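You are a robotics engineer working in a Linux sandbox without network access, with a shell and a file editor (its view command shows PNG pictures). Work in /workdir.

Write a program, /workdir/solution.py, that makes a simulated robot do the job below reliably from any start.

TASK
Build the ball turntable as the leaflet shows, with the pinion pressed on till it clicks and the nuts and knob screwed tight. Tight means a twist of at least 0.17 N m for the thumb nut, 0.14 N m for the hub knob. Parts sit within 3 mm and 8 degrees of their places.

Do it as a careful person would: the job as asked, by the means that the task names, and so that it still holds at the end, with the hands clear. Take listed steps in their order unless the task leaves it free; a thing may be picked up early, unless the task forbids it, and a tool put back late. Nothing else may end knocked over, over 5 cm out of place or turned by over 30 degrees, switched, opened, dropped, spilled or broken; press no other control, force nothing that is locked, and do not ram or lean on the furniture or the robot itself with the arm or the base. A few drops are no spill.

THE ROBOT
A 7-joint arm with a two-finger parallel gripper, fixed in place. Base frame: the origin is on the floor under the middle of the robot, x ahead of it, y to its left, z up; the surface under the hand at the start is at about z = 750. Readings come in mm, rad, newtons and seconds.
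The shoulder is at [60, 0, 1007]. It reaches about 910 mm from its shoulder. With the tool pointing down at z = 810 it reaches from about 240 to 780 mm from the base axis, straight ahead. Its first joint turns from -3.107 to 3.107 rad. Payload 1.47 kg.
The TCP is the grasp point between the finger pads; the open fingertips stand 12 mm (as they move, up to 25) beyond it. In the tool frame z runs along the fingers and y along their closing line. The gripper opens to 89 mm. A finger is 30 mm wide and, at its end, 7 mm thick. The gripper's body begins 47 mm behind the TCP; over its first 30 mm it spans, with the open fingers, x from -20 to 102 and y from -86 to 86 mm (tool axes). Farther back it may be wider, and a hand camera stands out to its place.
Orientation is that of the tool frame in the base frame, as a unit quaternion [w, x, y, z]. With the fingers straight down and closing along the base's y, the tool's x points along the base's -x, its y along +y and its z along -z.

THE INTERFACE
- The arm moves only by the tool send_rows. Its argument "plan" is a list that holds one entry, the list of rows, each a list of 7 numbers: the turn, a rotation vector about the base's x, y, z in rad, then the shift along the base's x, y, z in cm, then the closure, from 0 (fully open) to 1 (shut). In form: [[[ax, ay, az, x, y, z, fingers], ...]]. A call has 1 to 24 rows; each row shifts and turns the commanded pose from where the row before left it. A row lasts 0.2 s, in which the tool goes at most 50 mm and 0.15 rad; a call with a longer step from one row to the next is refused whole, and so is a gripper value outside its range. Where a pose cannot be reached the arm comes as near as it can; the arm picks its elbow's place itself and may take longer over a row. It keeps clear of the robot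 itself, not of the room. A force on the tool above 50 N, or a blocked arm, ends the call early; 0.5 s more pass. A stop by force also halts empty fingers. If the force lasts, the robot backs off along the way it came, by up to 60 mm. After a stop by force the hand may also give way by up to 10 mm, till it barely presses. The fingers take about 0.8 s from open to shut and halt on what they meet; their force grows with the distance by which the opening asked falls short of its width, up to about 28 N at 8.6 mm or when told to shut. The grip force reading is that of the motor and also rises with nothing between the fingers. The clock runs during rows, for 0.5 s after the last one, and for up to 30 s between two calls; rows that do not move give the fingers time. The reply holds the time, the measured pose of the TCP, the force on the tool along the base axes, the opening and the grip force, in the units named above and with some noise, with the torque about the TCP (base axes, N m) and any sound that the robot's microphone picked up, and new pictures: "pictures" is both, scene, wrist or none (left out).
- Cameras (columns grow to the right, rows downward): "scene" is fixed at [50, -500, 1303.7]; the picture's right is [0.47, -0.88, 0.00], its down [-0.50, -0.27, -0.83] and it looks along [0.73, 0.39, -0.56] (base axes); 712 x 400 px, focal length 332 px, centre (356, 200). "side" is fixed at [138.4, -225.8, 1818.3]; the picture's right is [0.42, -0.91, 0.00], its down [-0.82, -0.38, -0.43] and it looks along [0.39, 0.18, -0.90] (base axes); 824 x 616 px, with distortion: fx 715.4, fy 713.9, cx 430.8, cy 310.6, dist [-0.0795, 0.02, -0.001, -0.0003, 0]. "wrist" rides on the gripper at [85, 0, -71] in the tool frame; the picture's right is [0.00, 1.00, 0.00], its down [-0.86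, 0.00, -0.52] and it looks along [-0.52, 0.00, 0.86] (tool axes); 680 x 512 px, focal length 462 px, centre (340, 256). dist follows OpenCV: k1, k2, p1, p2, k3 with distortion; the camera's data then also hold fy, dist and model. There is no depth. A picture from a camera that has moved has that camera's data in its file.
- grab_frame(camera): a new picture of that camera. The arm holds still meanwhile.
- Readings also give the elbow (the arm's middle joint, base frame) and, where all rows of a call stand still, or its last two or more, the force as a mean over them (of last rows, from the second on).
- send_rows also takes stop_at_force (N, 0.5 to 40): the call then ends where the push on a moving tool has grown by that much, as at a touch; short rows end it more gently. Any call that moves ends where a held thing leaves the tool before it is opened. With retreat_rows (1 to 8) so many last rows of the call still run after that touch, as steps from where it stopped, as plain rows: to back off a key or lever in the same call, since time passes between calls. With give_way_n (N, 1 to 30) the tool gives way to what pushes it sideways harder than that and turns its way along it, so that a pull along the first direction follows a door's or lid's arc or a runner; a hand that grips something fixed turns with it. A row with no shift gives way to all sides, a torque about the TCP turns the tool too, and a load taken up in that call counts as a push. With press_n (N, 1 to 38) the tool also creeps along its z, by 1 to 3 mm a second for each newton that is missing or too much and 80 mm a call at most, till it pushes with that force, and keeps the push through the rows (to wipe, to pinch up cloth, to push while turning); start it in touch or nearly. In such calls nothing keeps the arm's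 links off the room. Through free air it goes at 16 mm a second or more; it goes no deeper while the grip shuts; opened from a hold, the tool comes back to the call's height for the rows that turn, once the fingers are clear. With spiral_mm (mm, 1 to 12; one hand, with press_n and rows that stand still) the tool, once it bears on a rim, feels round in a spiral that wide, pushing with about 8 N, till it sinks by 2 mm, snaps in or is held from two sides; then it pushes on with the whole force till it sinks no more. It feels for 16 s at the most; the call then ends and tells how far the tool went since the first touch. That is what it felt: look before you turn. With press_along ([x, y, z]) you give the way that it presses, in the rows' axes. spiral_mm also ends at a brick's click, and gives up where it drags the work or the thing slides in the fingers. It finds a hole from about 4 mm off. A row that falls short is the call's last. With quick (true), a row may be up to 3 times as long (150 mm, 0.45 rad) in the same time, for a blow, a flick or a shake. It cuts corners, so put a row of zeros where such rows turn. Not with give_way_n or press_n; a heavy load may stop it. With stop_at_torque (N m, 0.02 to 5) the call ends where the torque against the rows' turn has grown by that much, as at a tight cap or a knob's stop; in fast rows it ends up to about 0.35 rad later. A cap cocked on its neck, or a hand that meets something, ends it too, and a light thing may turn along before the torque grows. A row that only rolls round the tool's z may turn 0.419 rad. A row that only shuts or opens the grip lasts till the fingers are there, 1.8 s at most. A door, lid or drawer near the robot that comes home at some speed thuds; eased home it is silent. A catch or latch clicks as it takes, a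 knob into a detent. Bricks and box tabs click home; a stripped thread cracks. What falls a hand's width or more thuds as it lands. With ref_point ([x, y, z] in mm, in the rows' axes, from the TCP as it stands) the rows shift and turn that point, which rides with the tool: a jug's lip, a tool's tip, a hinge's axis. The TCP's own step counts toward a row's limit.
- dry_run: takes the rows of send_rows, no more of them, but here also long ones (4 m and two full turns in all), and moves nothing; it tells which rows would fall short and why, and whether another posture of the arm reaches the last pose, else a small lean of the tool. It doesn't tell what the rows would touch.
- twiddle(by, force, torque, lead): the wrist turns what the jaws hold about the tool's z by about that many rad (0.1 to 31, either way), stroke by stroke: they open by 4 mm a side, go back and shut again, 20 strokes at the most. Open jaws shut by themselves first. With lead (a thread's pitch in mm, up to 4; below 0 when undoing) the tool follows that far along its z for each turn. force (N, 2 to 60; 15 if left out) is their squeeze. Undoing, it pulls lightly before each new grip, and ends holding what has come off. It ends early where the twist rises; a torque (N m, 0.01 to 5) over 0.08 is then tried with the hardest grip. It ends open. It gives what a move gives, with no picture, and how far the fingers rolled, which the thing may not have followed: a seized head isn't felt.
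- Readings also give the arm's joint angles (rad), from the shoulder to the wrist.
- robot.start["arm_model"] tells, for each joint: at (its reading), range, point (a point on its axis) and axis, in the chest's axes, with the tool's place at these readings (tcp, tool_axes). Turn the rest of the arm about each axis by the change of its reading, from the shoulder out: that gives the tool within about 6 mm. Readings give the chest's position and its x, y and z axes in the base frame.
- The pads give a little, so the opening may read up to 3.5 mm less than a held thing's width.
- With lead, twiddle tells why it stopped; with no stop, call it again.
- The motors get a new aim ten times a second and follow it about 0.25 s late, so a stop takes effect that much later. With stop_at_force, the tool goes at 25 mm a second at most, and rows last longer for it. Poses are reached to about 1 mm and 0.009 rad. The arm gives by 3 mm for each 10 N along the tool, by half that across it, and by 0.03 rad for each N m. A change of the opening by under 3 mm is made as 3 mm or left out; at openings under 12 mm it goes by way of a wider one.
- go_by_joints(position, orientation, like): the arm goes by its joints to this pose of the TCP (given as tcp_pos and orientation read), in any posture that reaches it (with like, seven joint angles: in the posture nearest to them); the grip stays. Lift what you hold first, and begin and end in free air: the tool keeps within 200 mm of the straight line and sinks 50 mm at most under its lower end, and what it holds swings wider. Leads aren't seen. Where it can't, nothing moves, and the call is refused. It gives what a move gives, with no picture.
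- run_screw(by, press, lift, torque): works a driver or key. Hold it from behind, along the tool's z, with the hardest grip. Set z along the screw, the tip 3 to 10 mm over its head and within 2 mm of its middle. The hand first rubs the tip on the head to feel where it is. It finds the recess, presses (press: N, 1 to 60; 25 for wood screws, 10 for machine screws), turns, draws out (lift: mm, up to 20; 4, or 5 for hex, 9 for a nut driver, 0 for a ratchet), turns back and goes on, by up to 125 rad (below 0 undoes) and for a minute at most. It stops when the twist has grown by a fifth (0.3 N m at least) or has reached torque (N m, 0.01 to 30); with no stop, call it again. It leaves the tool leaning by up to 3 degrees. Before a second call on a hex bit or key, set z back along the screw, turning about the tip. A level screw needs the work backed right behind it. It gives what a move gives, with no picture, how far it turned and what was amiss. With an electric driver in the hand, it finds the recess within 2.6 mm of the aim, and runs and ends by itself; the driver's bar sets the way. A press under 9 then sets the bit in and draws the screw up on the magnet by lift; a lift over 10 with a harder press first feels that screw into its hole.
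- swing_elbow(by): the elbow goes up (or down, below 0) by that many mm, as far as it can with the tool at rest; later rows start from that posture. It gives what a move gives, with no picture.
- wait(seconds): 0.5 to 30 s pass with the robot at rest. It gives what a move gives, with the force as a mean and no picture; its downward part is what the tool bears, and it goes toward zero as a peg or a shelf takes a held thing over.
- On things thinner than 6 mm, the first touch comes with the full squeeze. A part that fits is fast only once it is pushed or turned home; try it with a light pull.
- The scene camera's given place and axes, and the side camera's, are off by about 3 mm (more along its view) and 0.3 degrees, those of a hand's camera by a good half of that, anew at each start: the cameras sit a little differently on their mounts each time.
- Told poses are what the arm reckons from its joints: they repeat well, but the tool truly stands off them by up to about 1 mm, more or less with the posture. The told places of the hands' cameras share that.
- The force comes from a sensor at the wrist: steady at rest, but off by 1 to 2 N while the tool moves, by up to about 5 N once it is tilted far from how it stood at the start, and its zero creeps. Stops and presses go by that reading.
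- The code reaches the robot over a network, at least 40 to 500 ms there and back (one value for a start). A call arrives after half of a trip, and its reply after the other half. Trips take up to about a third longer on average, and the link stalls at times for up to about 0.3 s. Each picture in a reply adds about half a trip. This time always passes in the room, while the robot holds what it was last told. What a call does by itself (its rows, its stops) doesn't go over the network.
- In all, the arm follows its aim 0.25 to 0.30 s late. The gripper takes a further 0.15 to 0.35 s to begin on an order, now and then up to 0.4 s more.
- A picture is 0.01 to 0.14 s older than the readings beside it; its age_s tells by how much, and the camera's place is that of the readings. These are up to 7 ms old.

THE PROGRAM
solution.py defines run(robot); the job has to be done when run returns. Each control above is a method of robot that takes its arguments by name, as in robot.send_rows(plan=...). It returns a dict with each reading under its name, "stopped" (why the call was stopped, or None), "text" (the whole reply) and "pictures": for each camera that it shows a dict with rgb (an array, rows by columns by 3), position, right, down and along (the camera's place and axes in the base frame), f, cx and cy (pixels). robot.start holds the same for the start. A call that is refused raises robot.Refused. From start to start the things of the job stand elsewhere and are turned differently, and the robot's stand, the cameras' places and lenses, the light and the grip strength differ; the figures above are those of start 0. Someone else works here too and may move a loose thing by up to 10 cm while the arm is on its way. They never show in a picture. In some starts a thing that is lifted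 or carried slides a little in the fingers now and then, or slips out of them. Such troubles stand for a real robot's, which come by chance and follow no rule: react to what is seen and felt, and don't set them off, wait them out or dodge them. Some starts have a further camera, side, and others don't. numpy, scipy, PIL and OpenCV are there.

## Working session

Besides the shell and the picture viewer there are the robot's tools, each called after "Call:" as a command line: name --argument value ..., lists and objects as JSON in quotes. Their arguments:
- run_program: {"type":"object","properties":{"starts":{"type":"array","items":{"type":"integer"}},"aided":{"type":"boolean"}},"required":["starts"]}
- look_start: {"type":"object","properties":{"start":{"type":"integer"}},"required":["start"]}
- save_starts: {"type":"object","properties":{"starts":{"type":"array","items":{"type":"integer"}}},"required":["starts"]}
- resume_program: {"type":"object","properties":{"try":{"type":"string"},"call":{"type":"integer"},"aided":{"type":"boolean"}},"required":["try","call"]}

Start 0 reads:
time: 0.0
tcp_pos: [395.8, 357.9, 1045.7]
orientation: [-0.001, -0.002, 1.0, 0.001]
ft_force: [0.0, 0.0, 0.0]
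moment: [0.0, 0.0, 0.0]
finger_gap: 88.8
grasp_force: 0.0
joint angles: [0.808, 0.038, 0.009, 1.77, 0.003, 1.333, -2.33]
elbow: [104.0, 45.9, 1298.0]
chest position: [0.0, 0.0, 1007.0]
chest axes: [[1.0, 0.0004, 0.0], [-0.0004, 1.0, 0.0], [0.0, 0.0, 1.0]]
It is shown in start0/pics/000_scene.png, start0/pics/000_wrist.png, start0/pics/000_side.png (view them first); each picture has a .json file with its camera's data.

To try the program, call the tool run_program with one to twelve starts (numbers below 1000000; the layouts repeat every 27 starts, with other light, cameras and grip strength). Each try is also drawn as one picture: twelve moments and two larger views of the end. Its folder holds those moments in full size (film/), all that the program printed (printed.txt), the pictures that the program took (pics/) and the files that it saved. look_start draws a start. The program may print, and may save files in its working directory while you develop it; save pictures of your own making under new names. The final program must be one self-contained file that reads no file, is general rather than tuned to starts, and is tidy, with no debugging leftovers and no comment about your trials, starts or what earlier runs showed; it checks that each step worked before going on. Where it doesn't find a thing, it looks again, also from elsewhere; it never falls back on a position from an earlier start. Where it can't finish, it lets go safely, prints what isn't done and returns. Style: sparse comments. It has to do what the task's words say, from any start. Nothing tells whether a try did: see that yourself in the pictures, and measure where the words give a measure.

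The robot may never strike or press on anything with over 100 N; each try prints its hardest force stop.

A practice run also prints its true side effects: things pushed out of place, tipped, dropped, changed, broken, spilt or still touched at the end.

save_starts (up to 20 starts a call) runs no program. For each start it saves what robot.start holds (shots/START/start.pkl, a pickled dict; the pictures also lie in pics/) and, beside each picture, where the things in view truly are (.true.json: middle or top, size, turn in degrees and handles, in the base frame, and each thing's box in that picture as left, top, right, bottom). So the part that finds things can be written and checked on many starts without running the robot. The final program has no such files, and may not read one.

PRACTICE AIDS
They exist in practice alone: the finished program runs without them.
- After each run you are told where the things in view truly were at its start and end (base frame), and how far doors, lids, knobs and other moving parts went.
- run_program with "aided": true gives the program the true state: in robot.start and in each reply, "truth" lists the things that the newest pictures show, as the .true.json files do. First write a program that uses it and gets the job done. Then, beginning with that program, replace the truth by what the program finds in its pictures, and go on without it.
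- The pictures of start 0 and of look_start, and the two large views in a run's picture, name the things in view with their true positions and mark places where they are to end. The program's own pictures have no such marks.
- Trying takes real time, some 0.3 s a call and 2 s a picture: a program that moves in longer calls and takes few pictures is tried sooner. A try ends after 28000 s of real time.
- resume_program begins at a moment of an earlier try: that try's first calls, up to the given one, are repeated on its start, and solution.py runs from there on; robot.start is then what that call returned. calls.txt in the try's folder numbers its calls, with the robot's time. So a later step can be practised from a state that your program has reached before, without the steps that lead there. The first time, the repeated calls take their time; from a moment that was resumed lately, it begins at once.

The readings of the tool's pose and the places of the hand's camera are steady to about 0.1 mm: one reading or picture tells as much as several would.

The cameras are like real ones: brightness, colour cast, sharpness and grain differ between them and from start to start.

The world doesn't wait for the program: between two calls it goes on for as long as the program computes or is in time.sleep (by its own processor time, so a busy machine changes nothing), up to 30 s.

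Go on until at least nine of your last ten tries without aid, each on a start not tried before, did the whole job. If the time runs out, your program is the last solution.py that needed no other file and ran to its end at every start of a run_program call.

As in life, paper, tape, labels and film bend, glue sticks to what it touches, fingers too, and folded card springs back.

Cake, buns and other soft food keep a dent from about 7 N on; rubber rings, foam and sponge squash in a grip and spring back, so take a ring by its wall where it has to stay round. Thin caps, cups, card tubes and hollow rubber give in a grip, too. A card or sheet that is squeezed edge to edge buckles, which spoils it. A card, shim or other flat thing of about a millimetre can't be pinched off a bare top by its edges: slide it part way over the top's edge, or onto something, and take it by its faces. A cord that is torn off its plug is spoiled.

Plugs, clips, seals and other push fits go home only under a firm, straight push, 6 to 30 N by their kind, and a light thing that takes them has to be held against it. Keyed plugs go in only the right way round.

```bash
cd /workdir; ls -laR . | head -60; nproc; free -g; python3 -c "import cv2, numpy, scipy; print(cv2.__version__, numpy.__version__, scipy.__version__)"; python3 --version
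```

```text
.:
total 16
drwxr-xr-x  4 agent agent 4096 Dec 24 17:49 .
drwxr-xr-x 22 root  root  4096 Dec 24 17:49 ..
drwxr-xr-x  2 agent agent 4096 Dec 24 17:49 pics
drwxr-xr-x  3 agent agent 4096 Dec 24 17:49 start0

./pics:
total 8
drwxr-xr-x 2 agent agent 4096 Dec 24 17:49 .
drwxr-xr-x 4 agent agent 4096 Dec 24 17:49 ..

./start0:
total 12
drwxr-xr-x 3 agent agent 4096 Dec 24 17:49 .
drwxr-xr-x 4 agent agent 4096 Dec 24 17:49 ..
drwxr-xr-x 2 agent agent 4096 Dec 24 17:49 pics

./start0/pics:
total 1476
drwxr-xr-x 2 agent agent   4096 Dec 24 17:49 .
drwxr-xr-x 3 agent agent   4096 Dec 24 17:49 ..
-rw-r--r-- 1 agent agent    196 Jan  1  1970 000_scene.json
-rw-r--r-- 1 agent agent 354475 Jan  1  1970 000_scene.png
-rw-r--r-- 1 agent agent    269 Jan  1  1970 000_side.json
-rw-r--r-- 1 agent agent 649032 Jan  1  1970 000_side.png
-rw-r--r-- 1 agent agent    190 Jan  1  1970 000_wrist.json
-rw-r--r-- 1 agent agent 479883 Jan  1  1970 000_wrist.png
2
               total        used        free      shared  buff/cache   available
Mem:               3           0           3           0           0           3
Swap:              0           0           0
4.12.0 2.3.5 1.16.1
Python 3.13.15
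```

View /workdir/start0/pics/000_scene.png

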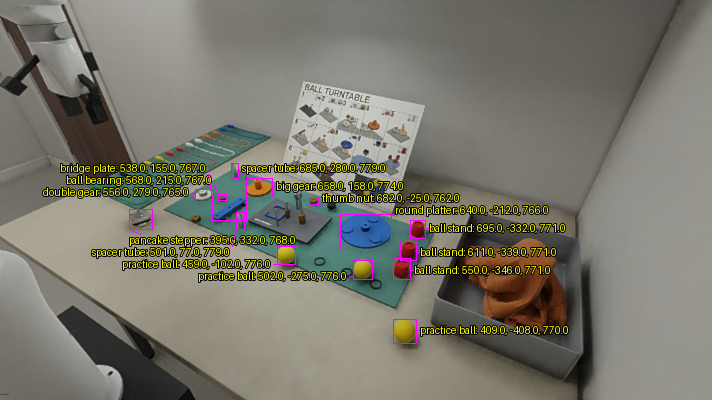

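View /workdir/start0/pics/000_wrist.png

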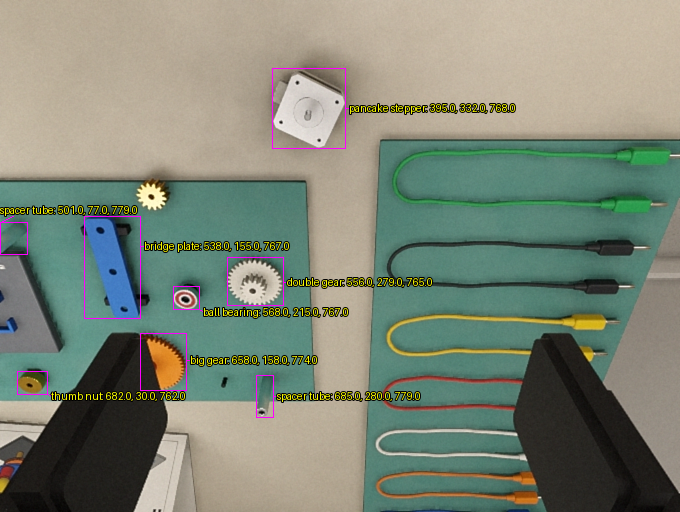

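View /workdir/start0/pics/000_side.png

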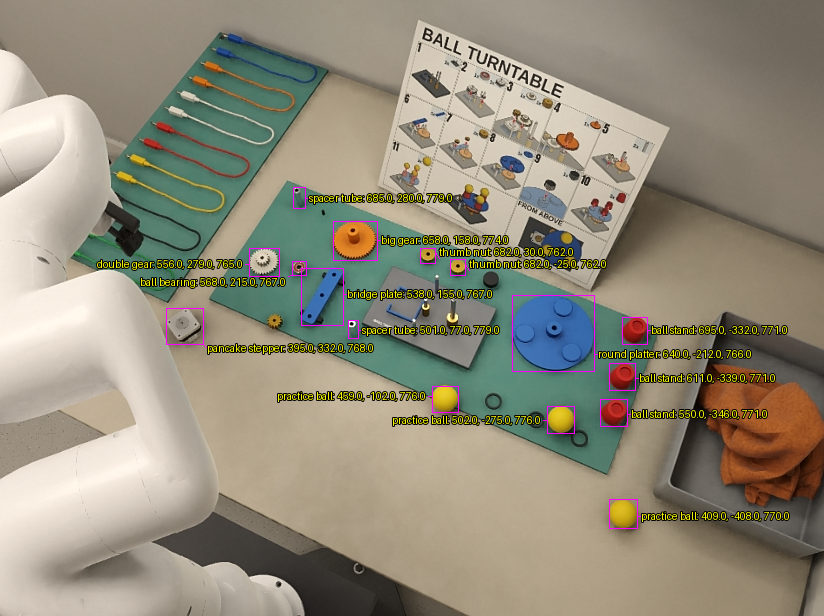

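Call:
save_starts --starts '[0,1,2,3,4,5,6,7,8,9,10,11,12,13]'

```text
shots/0: start.pkl, pics/000_scene.true.json, pics/000_wrist.true.json, pics/000_side.true.json
shots/1: start.pkl, pics/000_scene.true.json, pics/000_wrist.true.json, pics/000_side.true.json
shots/2: start.pkl, pics/000_scene.true.json, pics/000_wrist.true.json, pics/000_side.true.json
shots/3: start.pkl, pics/000_scene.true.json, pics/000_wrist.true.json, pics/000_side.true.json
shots/4: start.pkl, pics/000_scene.true.json, pics/000_wrist.true.json, pics/000_side.true.json
shots/5: start.pkl, pics/000_scene.true.json, pics/000_wrist.true.json, pics/000_side.true.json
shots/6: start.pkl, pics/000_scene.true.json, pics/000_wrist.true.json, pics/000_side.true.json
shots/7: start.pkl, pics/000_scene.true.json, pics/000_wrist.true.json, pics/000_side.true.json
shots/8: start.pkl, pics/000_scene.true.json, pics/000_wrist.true.json, pics/000_side.true.json
shots/9: start.pkl, pics/000_scene.true.json, pics/000_wrist.true.json, pics/000_side.true.json
shots/10: start.pkl, pics/000_scene.true.json, pics/000_wrist.true.json, pics/000_side.true.json
shots/11: start.pkl, pics/000_scene.true.json, pics/000_wrist.true.json, pics/000_side.true.json
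shots/12: start.pkl, pics/000_scene.true.json, pics/000_wrist.true.json, pics/000_side.true.json
shots/13: start.pkl, pics/000_scene.true.json, pics/000_wrist.true.json, pics/000_side.true.json
```

```bash
cd /workdir; cat start0/pics/*.json; echo; ls -R shots | head -40
```

```text
{"position": [50.0, -500.0, 1303.7], "right": [0.4742, -0.8804, 0.0], "down": [-0.4962, -0.2672, -0.8261], "along": [0.7273, 0.3917, -0.5636], "f": 332.0, "cx": 356.0, "cy": 200.0, "age_s": 0.076}{"position": [138.4, -225.8, 1818.3], "right": [0.4215, -0.9068, 0.0], "down": [-0.82, -0.3812, -0.427], "along": [0.3872, 0.18, -0.9043], "f": 715.4, "cx": 430.8, "cy": 310.6, "fy": 713.9, "dist": [-0.0795, 0.02, -0.001, -0.0003, 0], "model": "radial", "age_s": 0.081}{"position": [311.0, 357.0, 1117.0], "right": [-0.003, 1.0, 0.0029], "down": [0.8576, 0.001, 0.5143], "along": [0.5143, 0.004, -0.8576], "f": 461.9, "cx": 340.0, "cy": 256.0, "age_s": 0.035}
shots:
0
1
10
11
12
13
2
3
4
5
6
7
8
9

shots/0:
pics
start.pkl

shots/0/pics:
000_scene.json
000_scene.png
000_scene.true.json
000_side.json
000_side.png
000_side.true.json
000_wrist.json
000_wrist.png
000_wrist.true.json

shots/1:
pics
start.pkl

shots/1/pics:
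000_scene.json
000_scene.png
000_scene.true.json
000_side.json
```

```bash
cd /workdir; cat shots/0/pics/000_side.true.json; echo; cat shots/0/pics/000_wrist.true.json; echo; python3 -c "
import pickle
d=pickle.load(open('shots/0/start.pkl','rb'))
for k,v in d.items():
    if k=='pictures':
        for c,p in v.items(): print(c,{a:(b if a!='rgb' else b.shape) for a,b in p.items()})
    else: print(k,v)
"
```

```text
{"time_s": 0.0, "things": [{"name": "pancake stepper", "centre": [395.0, 332.0, 768.0], "size": [49.0, 42.0, 37.0], "yaw": 64.0, "tilt": 0, "foot_top_z": [750.0, 787.0], "box": [166, 308, 203, 344]}, {"name": "double gear", "centre": [556.0, 279.0, 765.0], "size": [47.0, 47.0, 18.0], "yaw": -17.0, "tilt": 0, "foot_top_z": [756.0, 774.0], "box": [249, 248, 279, 276]}, {"name": "ball bearing", "centre": [568.0, 215.0, 767.0], "size": [22.0, 22.0, 7.0], "yaw": -90.0, "tilt": 0, "foot_top_z": [764.0, 771.0], "box": [292, 261, 306, 275]}, {"name": "big gear", "centre": [658.0, 158.0, 774.0], "size": [71.0, 71.0, 37.0], "yaw": -90.0, "tilt": 0, "foot_top_z": [756.0, 793.0], "box": [333, 221, 377, 260]}, {"name": "spacer tube", "centre": [685.0, 280.0, 779.0], "size": [12.0, 12.0, 46.0], "yaw": -90.0, "tilt": 0, "foot_top_z": [756.0, 802.0], "box": [293, 187, 305, 208]}, {"name": "spacer tube", "centre": [501.0, 77.0, 779.0], "size": [12.0, 12.0, 46.0], "yaw": 43.0, "tilt": 0, "foot_top_z": [756.0, 802.0], "box": [348, 320, 358, 338]}, {"name": "bridge plate", "centre": [538.0, 155.0, 767.0], "size": [106.0, 24.0, 5.0], "yaw": 0.0, "tilt": 0, "foot_top_z": [765.0, 770.0], "box": [301, 268, 343, 325]}, {"name": "round platter", "centre": [640.0, -212.0, 766.0], "size": [132.0, 132.0, 20.0], "yaw": -90.0, "tilt": 0, "foot_top_z": [756.0, 776.0], "box": [512, 295, 594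, 371]}, {"name": "ball stand", "centre": [695.0, -332.0, 771.0], "size": [37.0, 37.0, 30.0], "yaw": -90.0, "tilt": 0, "foot_top_z": [756.0, 786.0], "box": [622, 317, 647, 344]}, {"name": "practice ball", "centre": [459.0, -102.0, 776.0], "size": [40.0, 40.0, 40.0], "yaw": -44.0, "tilt": 0, "foot_top_z": [756.0, 796.0], "box": [432, 386, 458, 412]}, {"name": "ball stand", "centre": [611.0, -339.0, 771.0], "size": [37.0, 37.0, 30.0], "yaw": 176.0, "tilt": 0, "foot_top_z": [756.0, 786.0], "box": [609, 363, 635, 390]}, {"name": "practice ball", "centre": [409.0, -408.0, 770.0], "size": [40.0, 40.0, 40.0], "yaw": 13.0, "tilt": 0, "foot_top_z": [750.0, 790.0], "box": [609, 499, 637, 528]}, {"name": "ball stand", "centre": [550.0, -346.0, 771.0], "size": [37.0, 37.0, 30.0], "yaw": -36.0, "tilt": 0, "foot_top_z": [756.0, 786.0], "box": [600, 399, 627, 426]}, {"name": "practice ball", "centre": [502.0, -275.0, 776.0], "size": [40.0, 40.0, 40.0], "yaw": -154.0, "tilt": 0, "foot_top_z": [756.0, 796.0], "box": [547, 406, 574, 433]}, {"name": "thumb nut", "centre": [682.0, 30.0, 762.0], "size": [25.0, 25.0, 13.0], "yaw": -90.0, "tilt": 0, "foot_top_z": [756.0, 769.0], "box": [420, 248, 435, 263]}, {"name": "thumb nut", "centre": [682.0, -25.0, 762.0], "size": [25.0, 25.0, 13.0], "yaw": -90.0, "tilt": 0, "foot_top_z": [756.0, 769.0], "box": [450, 259, 465, 275]}]}
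{"time_s": 0.0, "things": [{"name": "pancake stepper", "centre": [395.0, 332.0, 768.0], "size": [49.0, 42.0, 37.0], "yaw": 64.0, "tilt": 0, "foot_top_z": [750.0, 787.0], "box": [272, 68, 345, 148]}, {"name": "double gear", "centre": [556.0, 279.0, 765.0], "size": [47.0, 47.0, 18.0], "yaw": -17.0, "tilt": 0, "foot_top_z": [756.0, 774.0], "box": [227, 257, 283, 305]}, {"name": "ball bearing", "centre": [568.0, 215.0, 767.0], "size": [22.0, 22.0, 7.0], "yaw": -90.0, "tilt": 0, "foot_top_z": [764.0, 771.0], "box": [173, 286, 199, 309]}, {"name": "big gear", "centre": [658.0, 158.0, 774.0], "size": [71.0, 71.0, 37.0], "yaw": -90.0, "tilt": 0, "foot_top_z": [756.0, 793.0], "box": [140, 333, 186, 390]}, {"name": "spacer tube", "centre": [685.0, 280.0, 779.0], "size": [12.0, 12.0, 46.0], "yaw": -90.0, "tilt": 0, "foot_top_z": [756.0, 802.0], "box": [256, 375, 273, 417]}, {"name": "spacer tube", "centre": [501.0, 77.0, 779.0], "size": [12.0, 12.0, 46.0], "yaw": 43.0, "tilt": 0, "foot_top_z": [756.0, 802.0], "box": [0, 222, 27, 254]}, {"name": "bridge plate", "centre": [538.0, 155.0, 767.0], "size": [106.0, 24.0, 5.0], "yaw": 0.0, "tilt": 0, "foot_top_z": [765.0, 770.0], "box": [84, 216, 140, 318]}, {"name": "round platter", "centre": [640.0, -212.0, 766.0], "size": [132.0, 132.0, 20.0], "yaw": -90.0, "tilt": 0, "foot_top_z": [756.0, 776.0]}, {"name": "ball stand", "centre": [695.0, -332.0, 771.0], "size": [37.0, 37.0, 30.0], "yaw": -90.0, "tilt": 0, "foot_top_z": [756.0, 786.0]}, {"name": "practice ball", "centre": [459.0, -102.0, 776.0], "size": [40.0, 40.0, 40.0], "yaw": -44.0, "tilt": 0, "foot_top_z": [756.0, 796.0]}, {"name": "ball stand", "centre": [611.0, -339.0, 771.0], "size": [37.0, 37.0, 30.0], "yaw": 176.0, "tilt": 0, "foot_top_z": [756.0, 786.0]}, {"name": "practice ball",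 "centre": [409.0, -408.0, 770.0], "size": [40.0, 40.0, 40.0], "yaw": 13.0, "tilt": 0, "foot_top_z": [750.0, 790.0]}, {"name": "ball stand", "centre": [550.0, -346.0, 771.0], "size": [37.0, 37.0, 30.0], "yaw": -36.0, "tilt": 0, "foot_top_z": [756.0, 786.0]}, {"name": "practice ball", "centre": [502.0, -275.0, 776.0], "size": [40.0, 40.0, 40.0], "yaw": -154.0, "tilt": 0, "foot_top_z": [756.0, 796.0]}, {"name": "thumb nut", "centre": [682.0, 30.0, 762.0], "size": [25.0, 25.0, 13.0], "yaw": -90.0, "tilt": 0, "foot_top_z": [756.0, 769.0], "box": [17, 371, 47, 394]}, {"name": "thumb nut", "centre": [682.0, -25.0, 762.0], "size": [25.0, 25.0, 13.0], "yaw": -90.0, "tilt": 0, "foot_top_z": [756.0, 769.0]}]}
stopped None
text time: 0.0
tcp_pos: [395.8, 357.9, 1045.7]
orientation: [-0.001, -0.002, 1.0, 0.001]
ft_force: [0.0, 0.0, 0.0]
moment: [0.0, 0.0, 0.0]
finger_gap: 88.8
grasp_force: 0.0
joint angles: [0.808, 0.038, 0.009, 1.77, 0.003, 1.333, -2.33]
elbow: [104.0, 45.9, 1298.0]
chest position: [0.0, 0.0, 1007.0]
chest axes: [[1.0, 0.0004, 0.0], [-0.0004, 1.0, 0.0], [0.0, 0.0, 1.0]]
time 0.0
tcp_pos [395.8, 357.9, 1045.7]
orientation [-0.001, -0.002, 1.0, 0.001]
ft_force [0.0, 0.0, 0.0]
moment [0.0, 0.0, 0.0]
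finger_gap 88.8
grasp_force 0.0
joint angles [0.808, 0.038, 0.009, 1.77, 0.003, 1.333, -2.33]
elbow [104.0, 45.9, 1298.0]
chest position [0.0, 0.0, 1007.0]
chest axes [[1.0, 0.0004, 0.0], [-0.0004, 1.0, 0.0], [0.0, 0.0, 1.0]]
scene {'position': array([  50. , -500. , 1303.7]), 'right': array([ 0.4742, -0.8804,  0.    ]), 'down': array([-0.4962, -0.2672, -0.8261]), 'along': array([ 0.7273,  0.3917, -0.5636]), 'f': 332.0, 'cx': 356.0, 'cy': 200.0, 'age_s': 0.076, 'rgb': (400, 712, 3)}
wrist {'position': array([ 311.,  357., 1117.]), 'right': array([-0.003 ,  1.    ,  0.0029]), 'down': array([0.8576, 0.001 , 0.5143]), 'along': array([ 0.5143,  0.004 , -0.8576]), 'f': 461.9, 'cx': 340.0, 'cy': 256.0, 'age_s': 0.035, 'rgb': (512, 680, 3)}
side {'position': array([ 138.4, -225.8, 1818.3]), 'right': array([ 0.4215, -0.9068,  0.    ]), 'down': array([-0.82  , -0.3812, -0.427 ]), 'along': array([ 0.3872,  0.18  , -0.9043]), 'f': 715.4, 'cx': 430.8, 'cy': 310.6, 'fy': 713.9, 'dist': array([-0.0795,  0.02  , -0.001 , -0.0003,  0.    ]), 'model': 'radial', 'age_s': 0.081, 'rgb': (616, 824, 3)}
arm_model {'at': [0.80791, 0.03805, 0.00785, 1.76994, 0.00314, 1.33378, -2.32932], 'range': [[-3.05433, 3.05433], [-2.02458, 2.05949], [-3.05433, 3.05433], [-0.05236, 3.15905], [-3.05433, 3.05433], [-1.65806, 3.10669], [-3.05433, 3.05433]], 'point': [[60.0, 0.0, 0.0], [60.0, 0.0, 0.0], [67.7, 8.0, 292.8], [103.6, 46.2, 290.8], [344.2, 302.0, 285.7], [344.2, 302.0, 285.7], [396.1, 357.5, 188.7]], 'axis': [[0.0, 0.0, 1.0], [-0.7228, 0.691, 0.0], [0.0262, 0.0274, 0.9993], [-0.7283, 0.6853, 0.0003], [0.6661, 0.708, -0.2348], [-0.7278, 0.6858, 0.0034], [-0.0025, 0.0023, -1.0]], 'slides': [False, False, False, False, False, False, False], 'tcp': [395.8, 357.9, 38.9], 'tool_axes': [[-1.0, -0.0028, 0.0025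], [-0.0028, 1.0, 0.0023], [-0.0025, 0.0023, -1.0]]}
```

```bash
cd /workdir; python3 -c "
import cv2
im=cv2.imread('shots/0/pics/000_side.png')
c=im[10:310,370:680]
cv2.imwrite('pics/leaf0.png',cv2.resize(c,None,fx=4,fy=4,interpolation=cv2.INTER_CUBIC))
c=im[160:490,150:680]
cv2.imwrite('pics/mat0.png',cv2.resize(c,None,fx=3,fy=3,interpolation=cv2.INTER_CUBIC))
"
```

```text
(no output)
```

View /workdir/pics/leaf0.png

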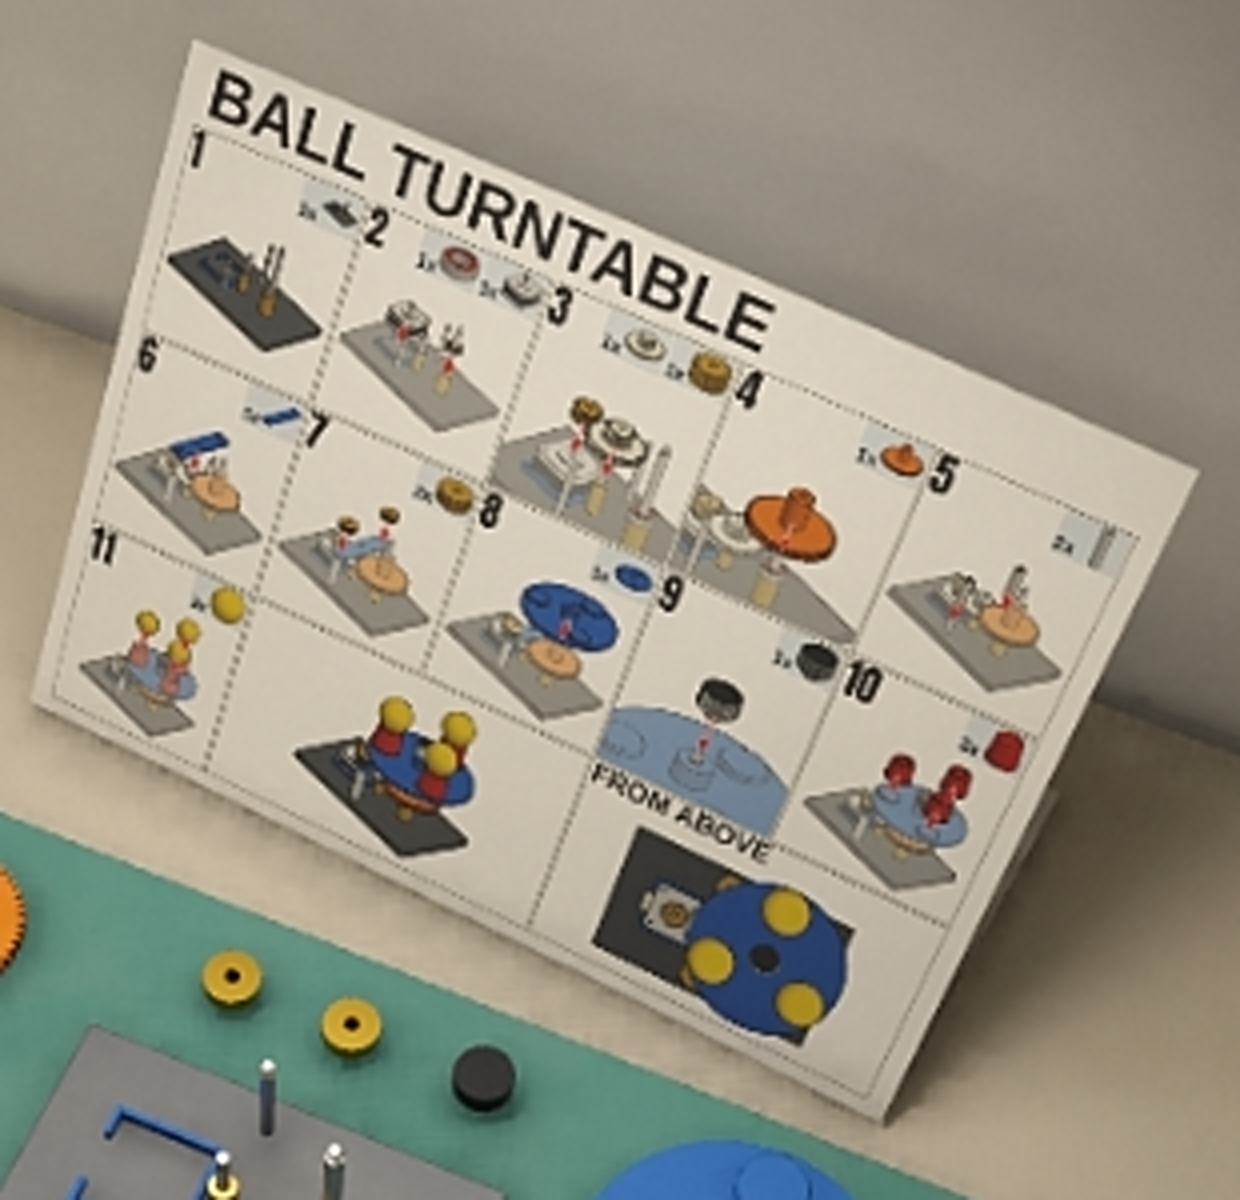

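View /workdir/pics/mat0.png

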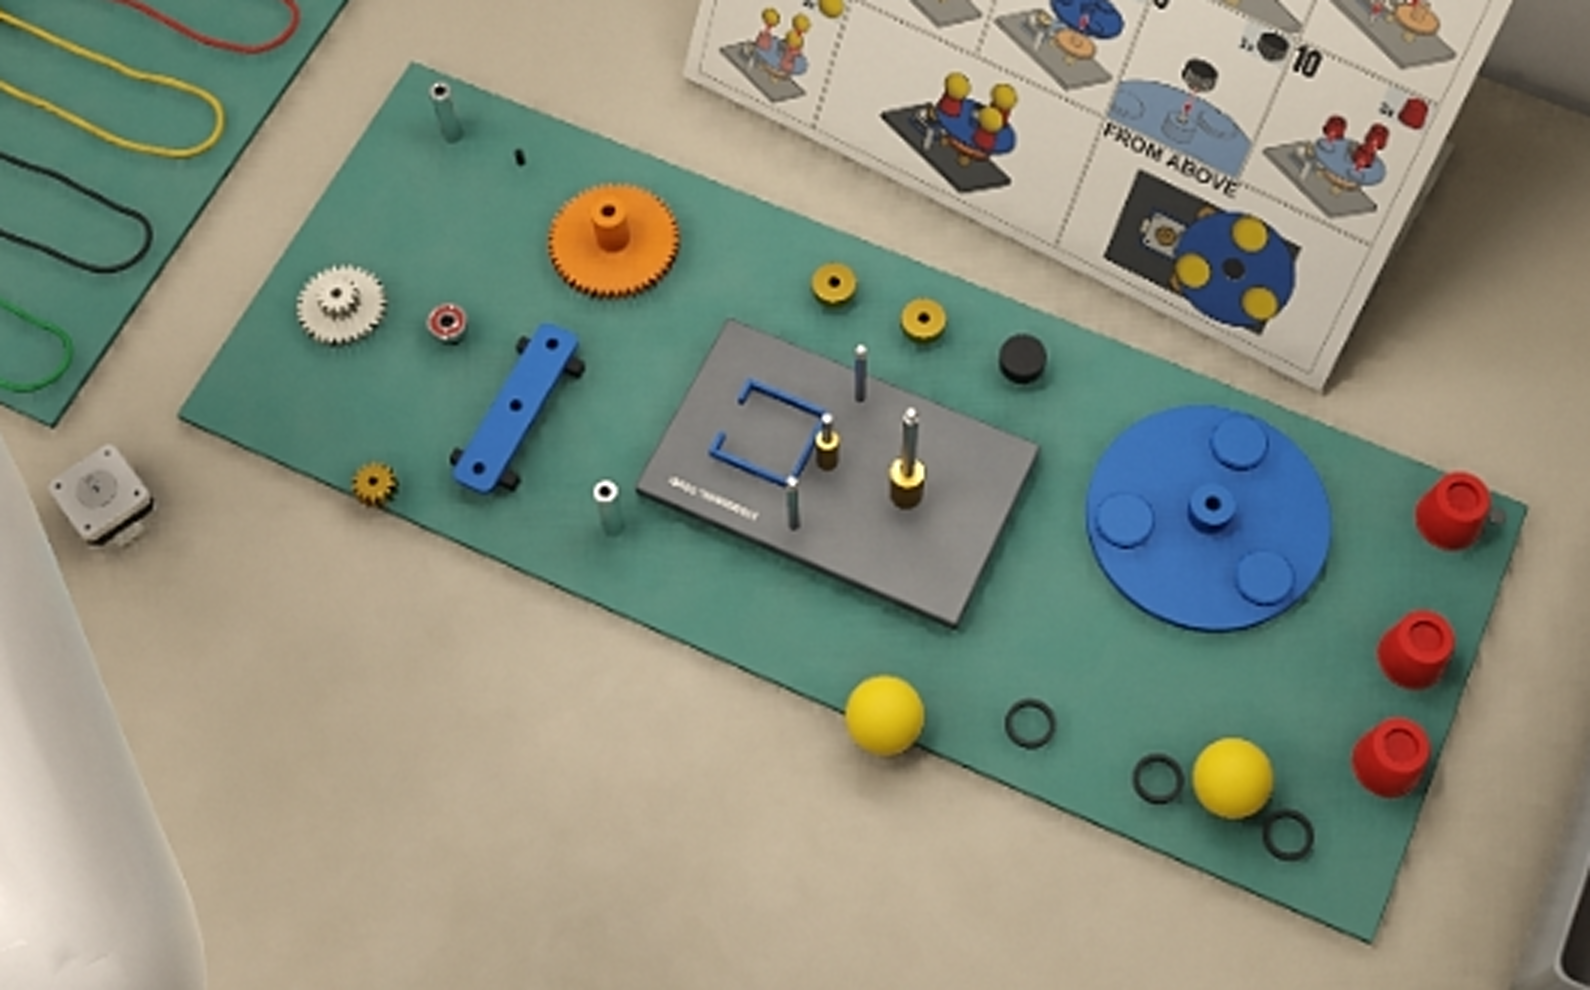

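Call:
save_starts --starts '[14,15,16,17,18,19,20,21,22,23,24,25,26,27,28,29,54,55]'

```text
shots/14: start.pkl, pics/000_scene.true.json, pics/000_wrist.true.json, pics/000_side.true.json
shots/15: start.pkl, pics/000_scene.true.json, pics/000_wrist.true.json, pics/000_side.true.json
shots/16: start.pkl, pics/000_scene.true.json, pics/000_wrist.true.json, pics/000_side.true.json
shots/17: start.pkl, pics/000_scene.true.json, pics/000_wrist.true.json, pics/000_side.true.json
shots/18: start.pkl, pics/000_scene.true.json, pics/000_wrist.true.json, pics/000_side.true.json
shots/19: start.pkl, pics/000_scene.true.json, pics/000_wrist.true.json, pics/000_side.true.json
shots/20: start.pkl, pics/000_scene.true.json, pics/000_wrist.true.json, pics/000_side.true.json
shots/21: start.pkl, pics/000_scene.true.json, pics/000_wrist.true.json, pics/000_side.true.json
shots/22: start.pkl, pics/000_scene.true.json, pics/000_wrist.true.json, pics/000_side.true.json
shots/23: start.pkl, pics/000_scene.true.json, pics/000_wrist.true.json, pics/000_side.true.json
shots/24: start.pkl, pics/000_scene.true.json, pics/000_wrist.true.json, pics/000_side.true.json
shots/25: start.pkl, pics/000_scene.true.json, pics/000_wrist.true.json, pics/000_side.true.json
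shots/26: start.pkl, pics/000_scene.true.json, pics/000_wrist.true.json, pics/000_side.true.json
shots/27: start.pkl, pics/000_scene.true.json, pics/000_wrist.true.json, pics/000_side.true.json
shots/28: start.pkl, pics/000_scene.true.json, pics/000_wrist.true.json, pics/000_side.true.json
shots/29: start.pkl, pics/000_scene.true.json, pics/000_wrist.true.json, pics/000_side.true.json
shots/54: start.pkl, pics/000_scene.true.json, pics/000_wrist.true.json, pics/000_side.true.json
shots/55: start.pkl, pics/000_scene.true.json, pics/000_wrist.true.json, pics/000_side.true.json
```

```bash
cd /workdir; cat > montage.py <<'E'
import cv2,sys,numpy as np,os
def mont(files,out,cols,scale=1.0):
    ims=[]
    for f in files:
        im=cv2.imread(f) if isinstance(f,str) else f
        if im is None: continue
        im=cv2.resize(im,None,fx=scale,fy=scale,interpolation=cv2.INTER_AREA if scale<1 else cv2.INTER_CUBIC)
        if isinstance(f,str): cv2.putText(im,f[-32:],(5,15),0,0.45,(0,0,255),1)
        ims.append(im)
    h=max(i.shape[0] for i in ims);w=max(i.shape[1] for i in ims)
    rows=(len(ims)+cols-1)//cols
    M=np.zeros((rows*h,cols*w,3),np.uint8)
    for k,i in enumerate(ims):
        M[(k//cols)*h:(k//cols)*h+i.shape[0],(k%cols)*w:(k%cols)*w+i.shape[1]]=i
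    cv2.imwrite(out,M)
if __name__=='__main__':
    mont(sys.argv[4:],sys.argv[1],int(sys.argv[2]),float(sys.argv[3]))
E
python3 montage.py pics/m1.png 3 0.75 $(for i in 1 2 3 4 5 6 7 8 9; do echo shots/$i/pics/000_side.png; done)
python3 - <<'E'
import pickle,glob,json,os
import numpy as np
for i in list(range(30))+[54,55]:
    d=pickle.load(open(f'shots/{i}/start.pkl','rb'))
    print(i,d['tcp_pos'],d['orientation'],{c:(np.round(p['position']).tolist(),round(p['f']),p['rgb'].shape[:2],'dist' in p) for c,p in d['pictures'].items()}, d['chest position'],d['chest axes'][0])
E
```

```text
0 [395.8, 357.9, 1045.7] [-0.001, -0.002, 1.0, 0.001] {'scene': ([50.0, -500.0, 1304.0], 332, (400, 712), False), 'wrist': ([311.0, 357.0, 1117.0], 462, (512, 680), False), 'side': ([138.0, -226.0, 1818.0], 715, (616, 824), True)} [0.0, 0.0, 1007.0] [1.0, 0.0004, 0.0]
1 [408.9, 189.1, 1026.2] [0.001, -0.001, 1.0, 0.0] {'scene': ([50.0, -650.0, 1464.0], 274, (400, 712), False), 'wrist': ([323.0, 190.0, 1097.0], 462, (512, 680), False), 'side': ([192.0, -277.0, 1797.0], 742, (616, 824), True)} [0.1, -0.1, 1007.0] [1.0, 0.0004, 0.0]
2 [472.3, -181.0, 1094.2] [0.0, 0.0, 1.0, -0.001] {'scene': ([220.0, 500.0, 1464.0], 276, (400, 712), False), 'wrist': ([388.0, -180.0, 1165.0], 462, (512, 680), False), 'side': ([329.0, -101.0, 1856.0], 625, (616, 824), True)} [-0.0, -0.0, 1007.0] [1.0, 0.0, 0.0]
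3 [449.4, 111.1, 1007.8] [0.0, 0.0, 1.0, 0.0] {'scene': ([400.0, 500.0, 1304.0], 222, (400, 712), False), 'wrist': ([365.0, 112.0, 1079.0], 462, (512, 680), False), 'side': ([494.0, 51.0, 1831.0], 586, (616, 824), True)} [0.1, -0.2, 1007.0] [1.0, 0.0004, 0.0]
4 [448.8, 286.4, 1029.9] [0.0, 0.0, 1.0, -0.001] {'scene': ([50.0, 650.0, 1303.0], 313, (400, 712), False), 'wrist': ([363.0, 286.0, 1101.0], 462, (512, 680), False), 'side': ([245.0, -309.0, 2067.0], 776, (616, 824), True)} [0.1, 0.0, 1006.9] [1.0, 0.0004, 0.0]
5 [413.9, -60.4, 1073.8] [0.0, 0.0, 1.0, 0.0] {'scene': ([220.0, 650.0, 1304.0], 259, (400, 712), False), 'wrist': ([330.0, -60.0, 1145.0], 462, (512, 680), False), 'side': ([322.0, -30.0, 1804.0], 657, (616, 824), True)} [-0.1, -0.2, 1007.0] [1.0, 0.0004, 0.0]
6 [420.9, -162.5, 1061.2] [0.0, -0.001, 1.0, 0.0] {'scene': ([50.0, 500.0, 1463.0], 256, (400, 712), False), 'wrist': ([337.0, -162.0, 1132.0], 462, (512, 680), False), 'side': ([333.0, -120.0, 1824.0], 610, (616, 824), True)} [-0.0, 0.1, 1007.1] [1.0, 0.0004, 0.0]
7 [372.6, 119.9, 1000.1] [0.0, -0.001, 1.0, 0.0] {'scene': ([400.0, -500.0, 1464.0], 234, (400, 712), False), 'wrist': ([287.0, 119.0, 1071.0], 462, (512, 680), False), 'side': ([292.0, -330.0, 1774.0], 682, (616, 824), True)} [-0.0, 0.0, 1006.9] [1.0, 0.0004, 0.0]
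8 [531.7, -44.9, 1013.9] [0.001, 0.0, 1.0, 0.001] {'scene': ([220.0, 650.0, 1464.0], 269, (400, 712), False), 'wrist': ([448.0, -44.0, 1085.0], 462, (512, 680), False), 'side': ([-48.0, 687.0, 1526.0], 663, (616, 824), True)} [0.1, 0.1, 1007.0] [1.0, 0.0004, 0.0]
9 [414.4, -171.8, 1100.4] [0.0, 0.0, 1.0, 0.0] {'scene': ([220.0, 500.0, 1304.0], 295, (400, 712), False), 'wrist': ([330.0, -171.0, 1171.0], 462, (512, 680), False), 'side': ([708.0, 125.0, 1793.0], 647, (616, 824), True)} [-0.1, 0.2, 1007.1] [1.0, 0.0, 0.0]
10 [462.8, -8.2, 1014.8] [0.0, 0.0, 1.0, 0.0] {'scene': ([220.0, 650.0, 1304.0], 274, (400, 712), False), 'wrist': ([378.0, -9.0, 1086.0], 462, (512, 680), False), 'side': ([447.0, -196.0, 2207.0], 781, (616, 824), True)} [-0.1, 0.1, 1007.1] [1.0, 0.0004, 0.0]
11 [376.0, 111.5, 1106.3] [0.0, 0.0, 1.0, 0.0] {'scene': ([220.0, 650.0, 1304.0], 255, (400, 712), False), 'wrist': ([291.0, 113.0, 1177.0], 462, (512, 680), False), 'side': ([284.0, 64.0, 1801.0], 649, (616, 824), True)} [0.1, 0.1, 1007.1] [1.0, 0.0004, 0.0]
12 [448.5, 255.1, 1049.7] [0.001, -0.002, 1.0, -0.001] {'scene': ([51.0, 499.0, 1303.0], 267, (400, 712), False), 'wrist': ([363.0, 256.0, 1121.0], 462, (512, 680), False), 'side': ([315.0, -183.0, 1776.0], 590, (616, 824), True)} [-0.1, 0.2, 1007.2] [1.0, 0.0004, 0.0]
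13 [407.2, -306.2, 996.9] [0.0, 0.0, 1.0, -0.001] {'scene': ([400.0, 500.0, 1464.0], 294, (400, 712), False), 'wrist': ([322.0, -307.0, 1068.0], 462, (512, 680), False), 'side': ([116.0, -14.0, 2144.0], 781, (616, 824), True)} [0.0, 0.1, 1007.0] [1.0, 0.0004, 0.0]
14 [376.2, 379.3, 1097.0] [0.0, 0.0, 1.0, 0.0] {'scene': ([50.0, 650.0, 1304.0], 315, (400, 712), False), 'wrist': ([291.0, 378.0, 1168.0], 462, (512, 680), False), 'side': ([240.0, -218.0, 1796.0], 614, (616, 824), True)} [-0.0, 0.1, 1006.8] [1.0, 0.0, 0.0]
15 [427.1, 320.6, 1051.3] [0.0, 0.0, 1.0, 0.0] {'scene': ([220.0, -500.0, 1304.0], 260, (400, 712), False), 'wrist': ([341.0, 322.0, 1122.0], 462, (512, 680), False), 'side': ([304.0, -76.0, 1874.0], 781, (616, 824), True)} [0.0, 0.1, 1006.7] [1.0, 0.0, 0.0]
16 [399.5, 3.9, 1050.2] [0.0, 0.0, 1.0, 0.0] {'scene': ([220.0, -500.0, 1464.0], 241, (400, 712), False), 'wrist': ([316.0, 4.0, 1121.0], 462, (512, 680), False), 'side': ([271.0, -50.0, 1822.0], 674, (616, 824), True)} [-0.3, 0.1, 1007.2] [1.0, 0.0004, 0.0]
17 [350.3, 119.2, 1063.4] [0.0, 0.0, 1.0, 0.0] {'scene': ([400.0, 500.0, 1304.0], 296, (400, 712), False), 'wrist': ([264.0, 119.0, 1134.0], 462, (512, 680), False), 'side': ([-9.0, 105.0, 2088.0], 781, (616, 824), True)} [0.0, -0.0, 1007.0] [1.0, 0.0004, 0.0]
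18 [459.6, -271.5, 1012.8] [0.0, 0.0, 1.0, 0.0] {'scene': ([400.0, 500.0, 1304.0], 280, (400, 712), False), 'wrist': ([374.0, -272.0, 1084.0], 462, (512, 680), False), 'side': ([91.0, 220.0, 2095.0], 780, (616, 824), True)} [-0.2, 0.1, 1006.8] [1.0, 0.0, 0.0]
19 [439.1, 303.5, 1038.2] [0.0, -0.001, 1.0, 0.0] {'scene': ([50.0, 650.0, 1304.0], 266, (400, 712), False), 'wrist': ([354.0, 304.0, 1109.0], 462, (512, 680), False), 'side': ([646.0, 175.0, 1836.0], 614, (616, 824), True)} [0.1, -0.0, 1007.1] [1.0, 0.0, 0.0]
20 [418.0, 118.4, 1031.5] [-0.001, 0.001, 1.0, 0.001] {'scene': ([220.0, -500.0, 1464.0], 328, (400, 712), False), 'wrist': ([334.0, 118.0, 1103.0], 462, (512, 680), False), 'side': ([214.0, 32.0, 2135.0], 781, (616, 824), True)} [-0.0, 0.1, 1007.0] [1.0, 0.0004, 0.0]
21 [388.7, 193.3, 1102.4] [0.0, -0.001, 1.0, 0.0] {'scene': ([50.0, 500.0, 1304.0], 214, (400, 712), False), 'wrist': ([305.0, 192.0, 1173.0], 462, (512, 680), False), 'side': ([214.0, 136.0, 2155.0], 781, (616, 824), True)} [-0.1, -0.1, 1006.9] [1.0, 0.0004, 0.0]
22 [388.7, -47.9, 1078.9] [-0.001, 0.0, 1.0, 0.0] {'scene': ([220.0, 650.0, 1304.0], 294, (400, 712), False), 'wrist': ([303.0, -49.0, 1150.0], 462, (512, 680), False), 'side': ([313.0, -1.0, 1834.0], 710, (616, 824), True)} [-0.2, -0.1, 1006.9] [1.0, 0.0004, 0.0]
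23 [451.5, -100.7, 1021.0] [0.001, -0.001, 1.0, 0.0] {'scene': ([50.0, 500.0, 1464.0], 282, (400, 712), False), 'wrist': ([367.0, -101.0, 1092.0], 462, (512, 680), False), 'side': ([434.0, -81.0, 2201.0], 781, (616, 824), True)} [0.0, 0.1, 1007.1] [1.0, 0.0004, 0.0]
24 [254.9, -341.5, 1032.6] [0.0, -0.001, 1.0, 0.0] {'scene': ([220.0, -650.0, 1464.0], 276, (400, 712), False), 'wrist': ([170.0, -342.0, 1104.0], 462, (512, 680), False), 'side': ([139.0, -489.0, 2109.0], 781, (616, 824), True)} [0.0, -0.1, 1007.1] [1.0, 0.0004, 0.0]
25 [446.0, -115.9, 1001.2] [0.0, 0.0, 1.0, 0.0] {'scene': ([400.0, 500.0, 1304.0], 324, (400, 712), False), 'wrist': ([362.0, -115.0, 1072.0], 462, (512, 680), False), 'side': ([333.0, -66.0, 1852.0], 781, (616, 824), True)} [-0.1, 0.0, 1007.0] [1.0, 0.0004, 0.0]
26 [366.2, 139.1, 1085.2] [-0.001, 0.0, 1.0, 0.0] {'scene': ([50.0, 650.0, 1304.0], 294, (400, 712), False), 'wrist': ([281.0, 140.0, 1156.0], 462, (512, 680), False), 'side': ([172.0, 82.0, 2173.0], 781, (616, 824), True)} [-0.1, 0.2, 1007.1] [1.0, 0.0004, 0.0]
27 [398.3, -153.6, 1044.5] [0.001, 0.0, 1.0, 0.0] {'scene': ([400.0, 500.0, 1304.0], 270, (400, 712), False), 'wrist': ([313.0, -154.0, 1116.0], 462, (512, 680), False), 'side': ([109.0, -143.0, 1822.0], 625, (616, 824), True)} [0.0, -0.0, 1006.9] [1.0, 0.0004, 0.0]
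28 [460.0, -30.1, 1044.9] [0.0, 0.0, 1.0, -0.001] {'scene': ([50.0, 650.0, 1304.0], 214, (400, 712), False), 'wrist': ([374.0, -30.0, 1115.0], 462, (512, 680), False), 'side': ([568.0, -72.0, 2199.0], 781, (616, 824), True)} [0.1, 0.0, 1007.1] [1.0, 0.0004, 0.0]
29 [289.8, 298.7, 1024.3] [0.0, -0.001, 1.0, -0.001] {'scene': ([400.0, 500.0, 1304.0], 250, (400, 712), False), 'wrist': ([206.0, 298.0, 1095.0], 462, (512, 680), False), 'side': ([315.0, 48.0, 1855.0], 704, (616, 824), True)} [-0.0, 0.0, 1006.9] [1.0, 0.0004, 0.0]
54 [473.8, -111.6, 1101.6] [0.001, -0.001, 1.0, -0.001] {'scene': ([50.0, 500.0, 1464.0], 261, (400, 712), False), 'wrist': ([388.0, -112.0, 1173.0], 462, (512, 680), False), 'side': ([-20.0, 729.0, 1883.0], 773, (616, 824), True)} [-0.1, -0.0, 1007.0] [1.0, 0.0004, 0.0]
55 [390.6, 28.3, 1096.0] [-0.001, 0.0, 1.0, -0.001] {'scene': ([220.0, -500.0, 1464.0], 275, (400, 712), False), 'wrist': ([305.0, 30.0, 1167.0], 462, (512, 680), False), 'side': ([319.0, -434.0, 1789.0], 564, (616, 824), True)} [0.0, 0.1, 1007.2] [1.0, 0.0004, 0.0]
```

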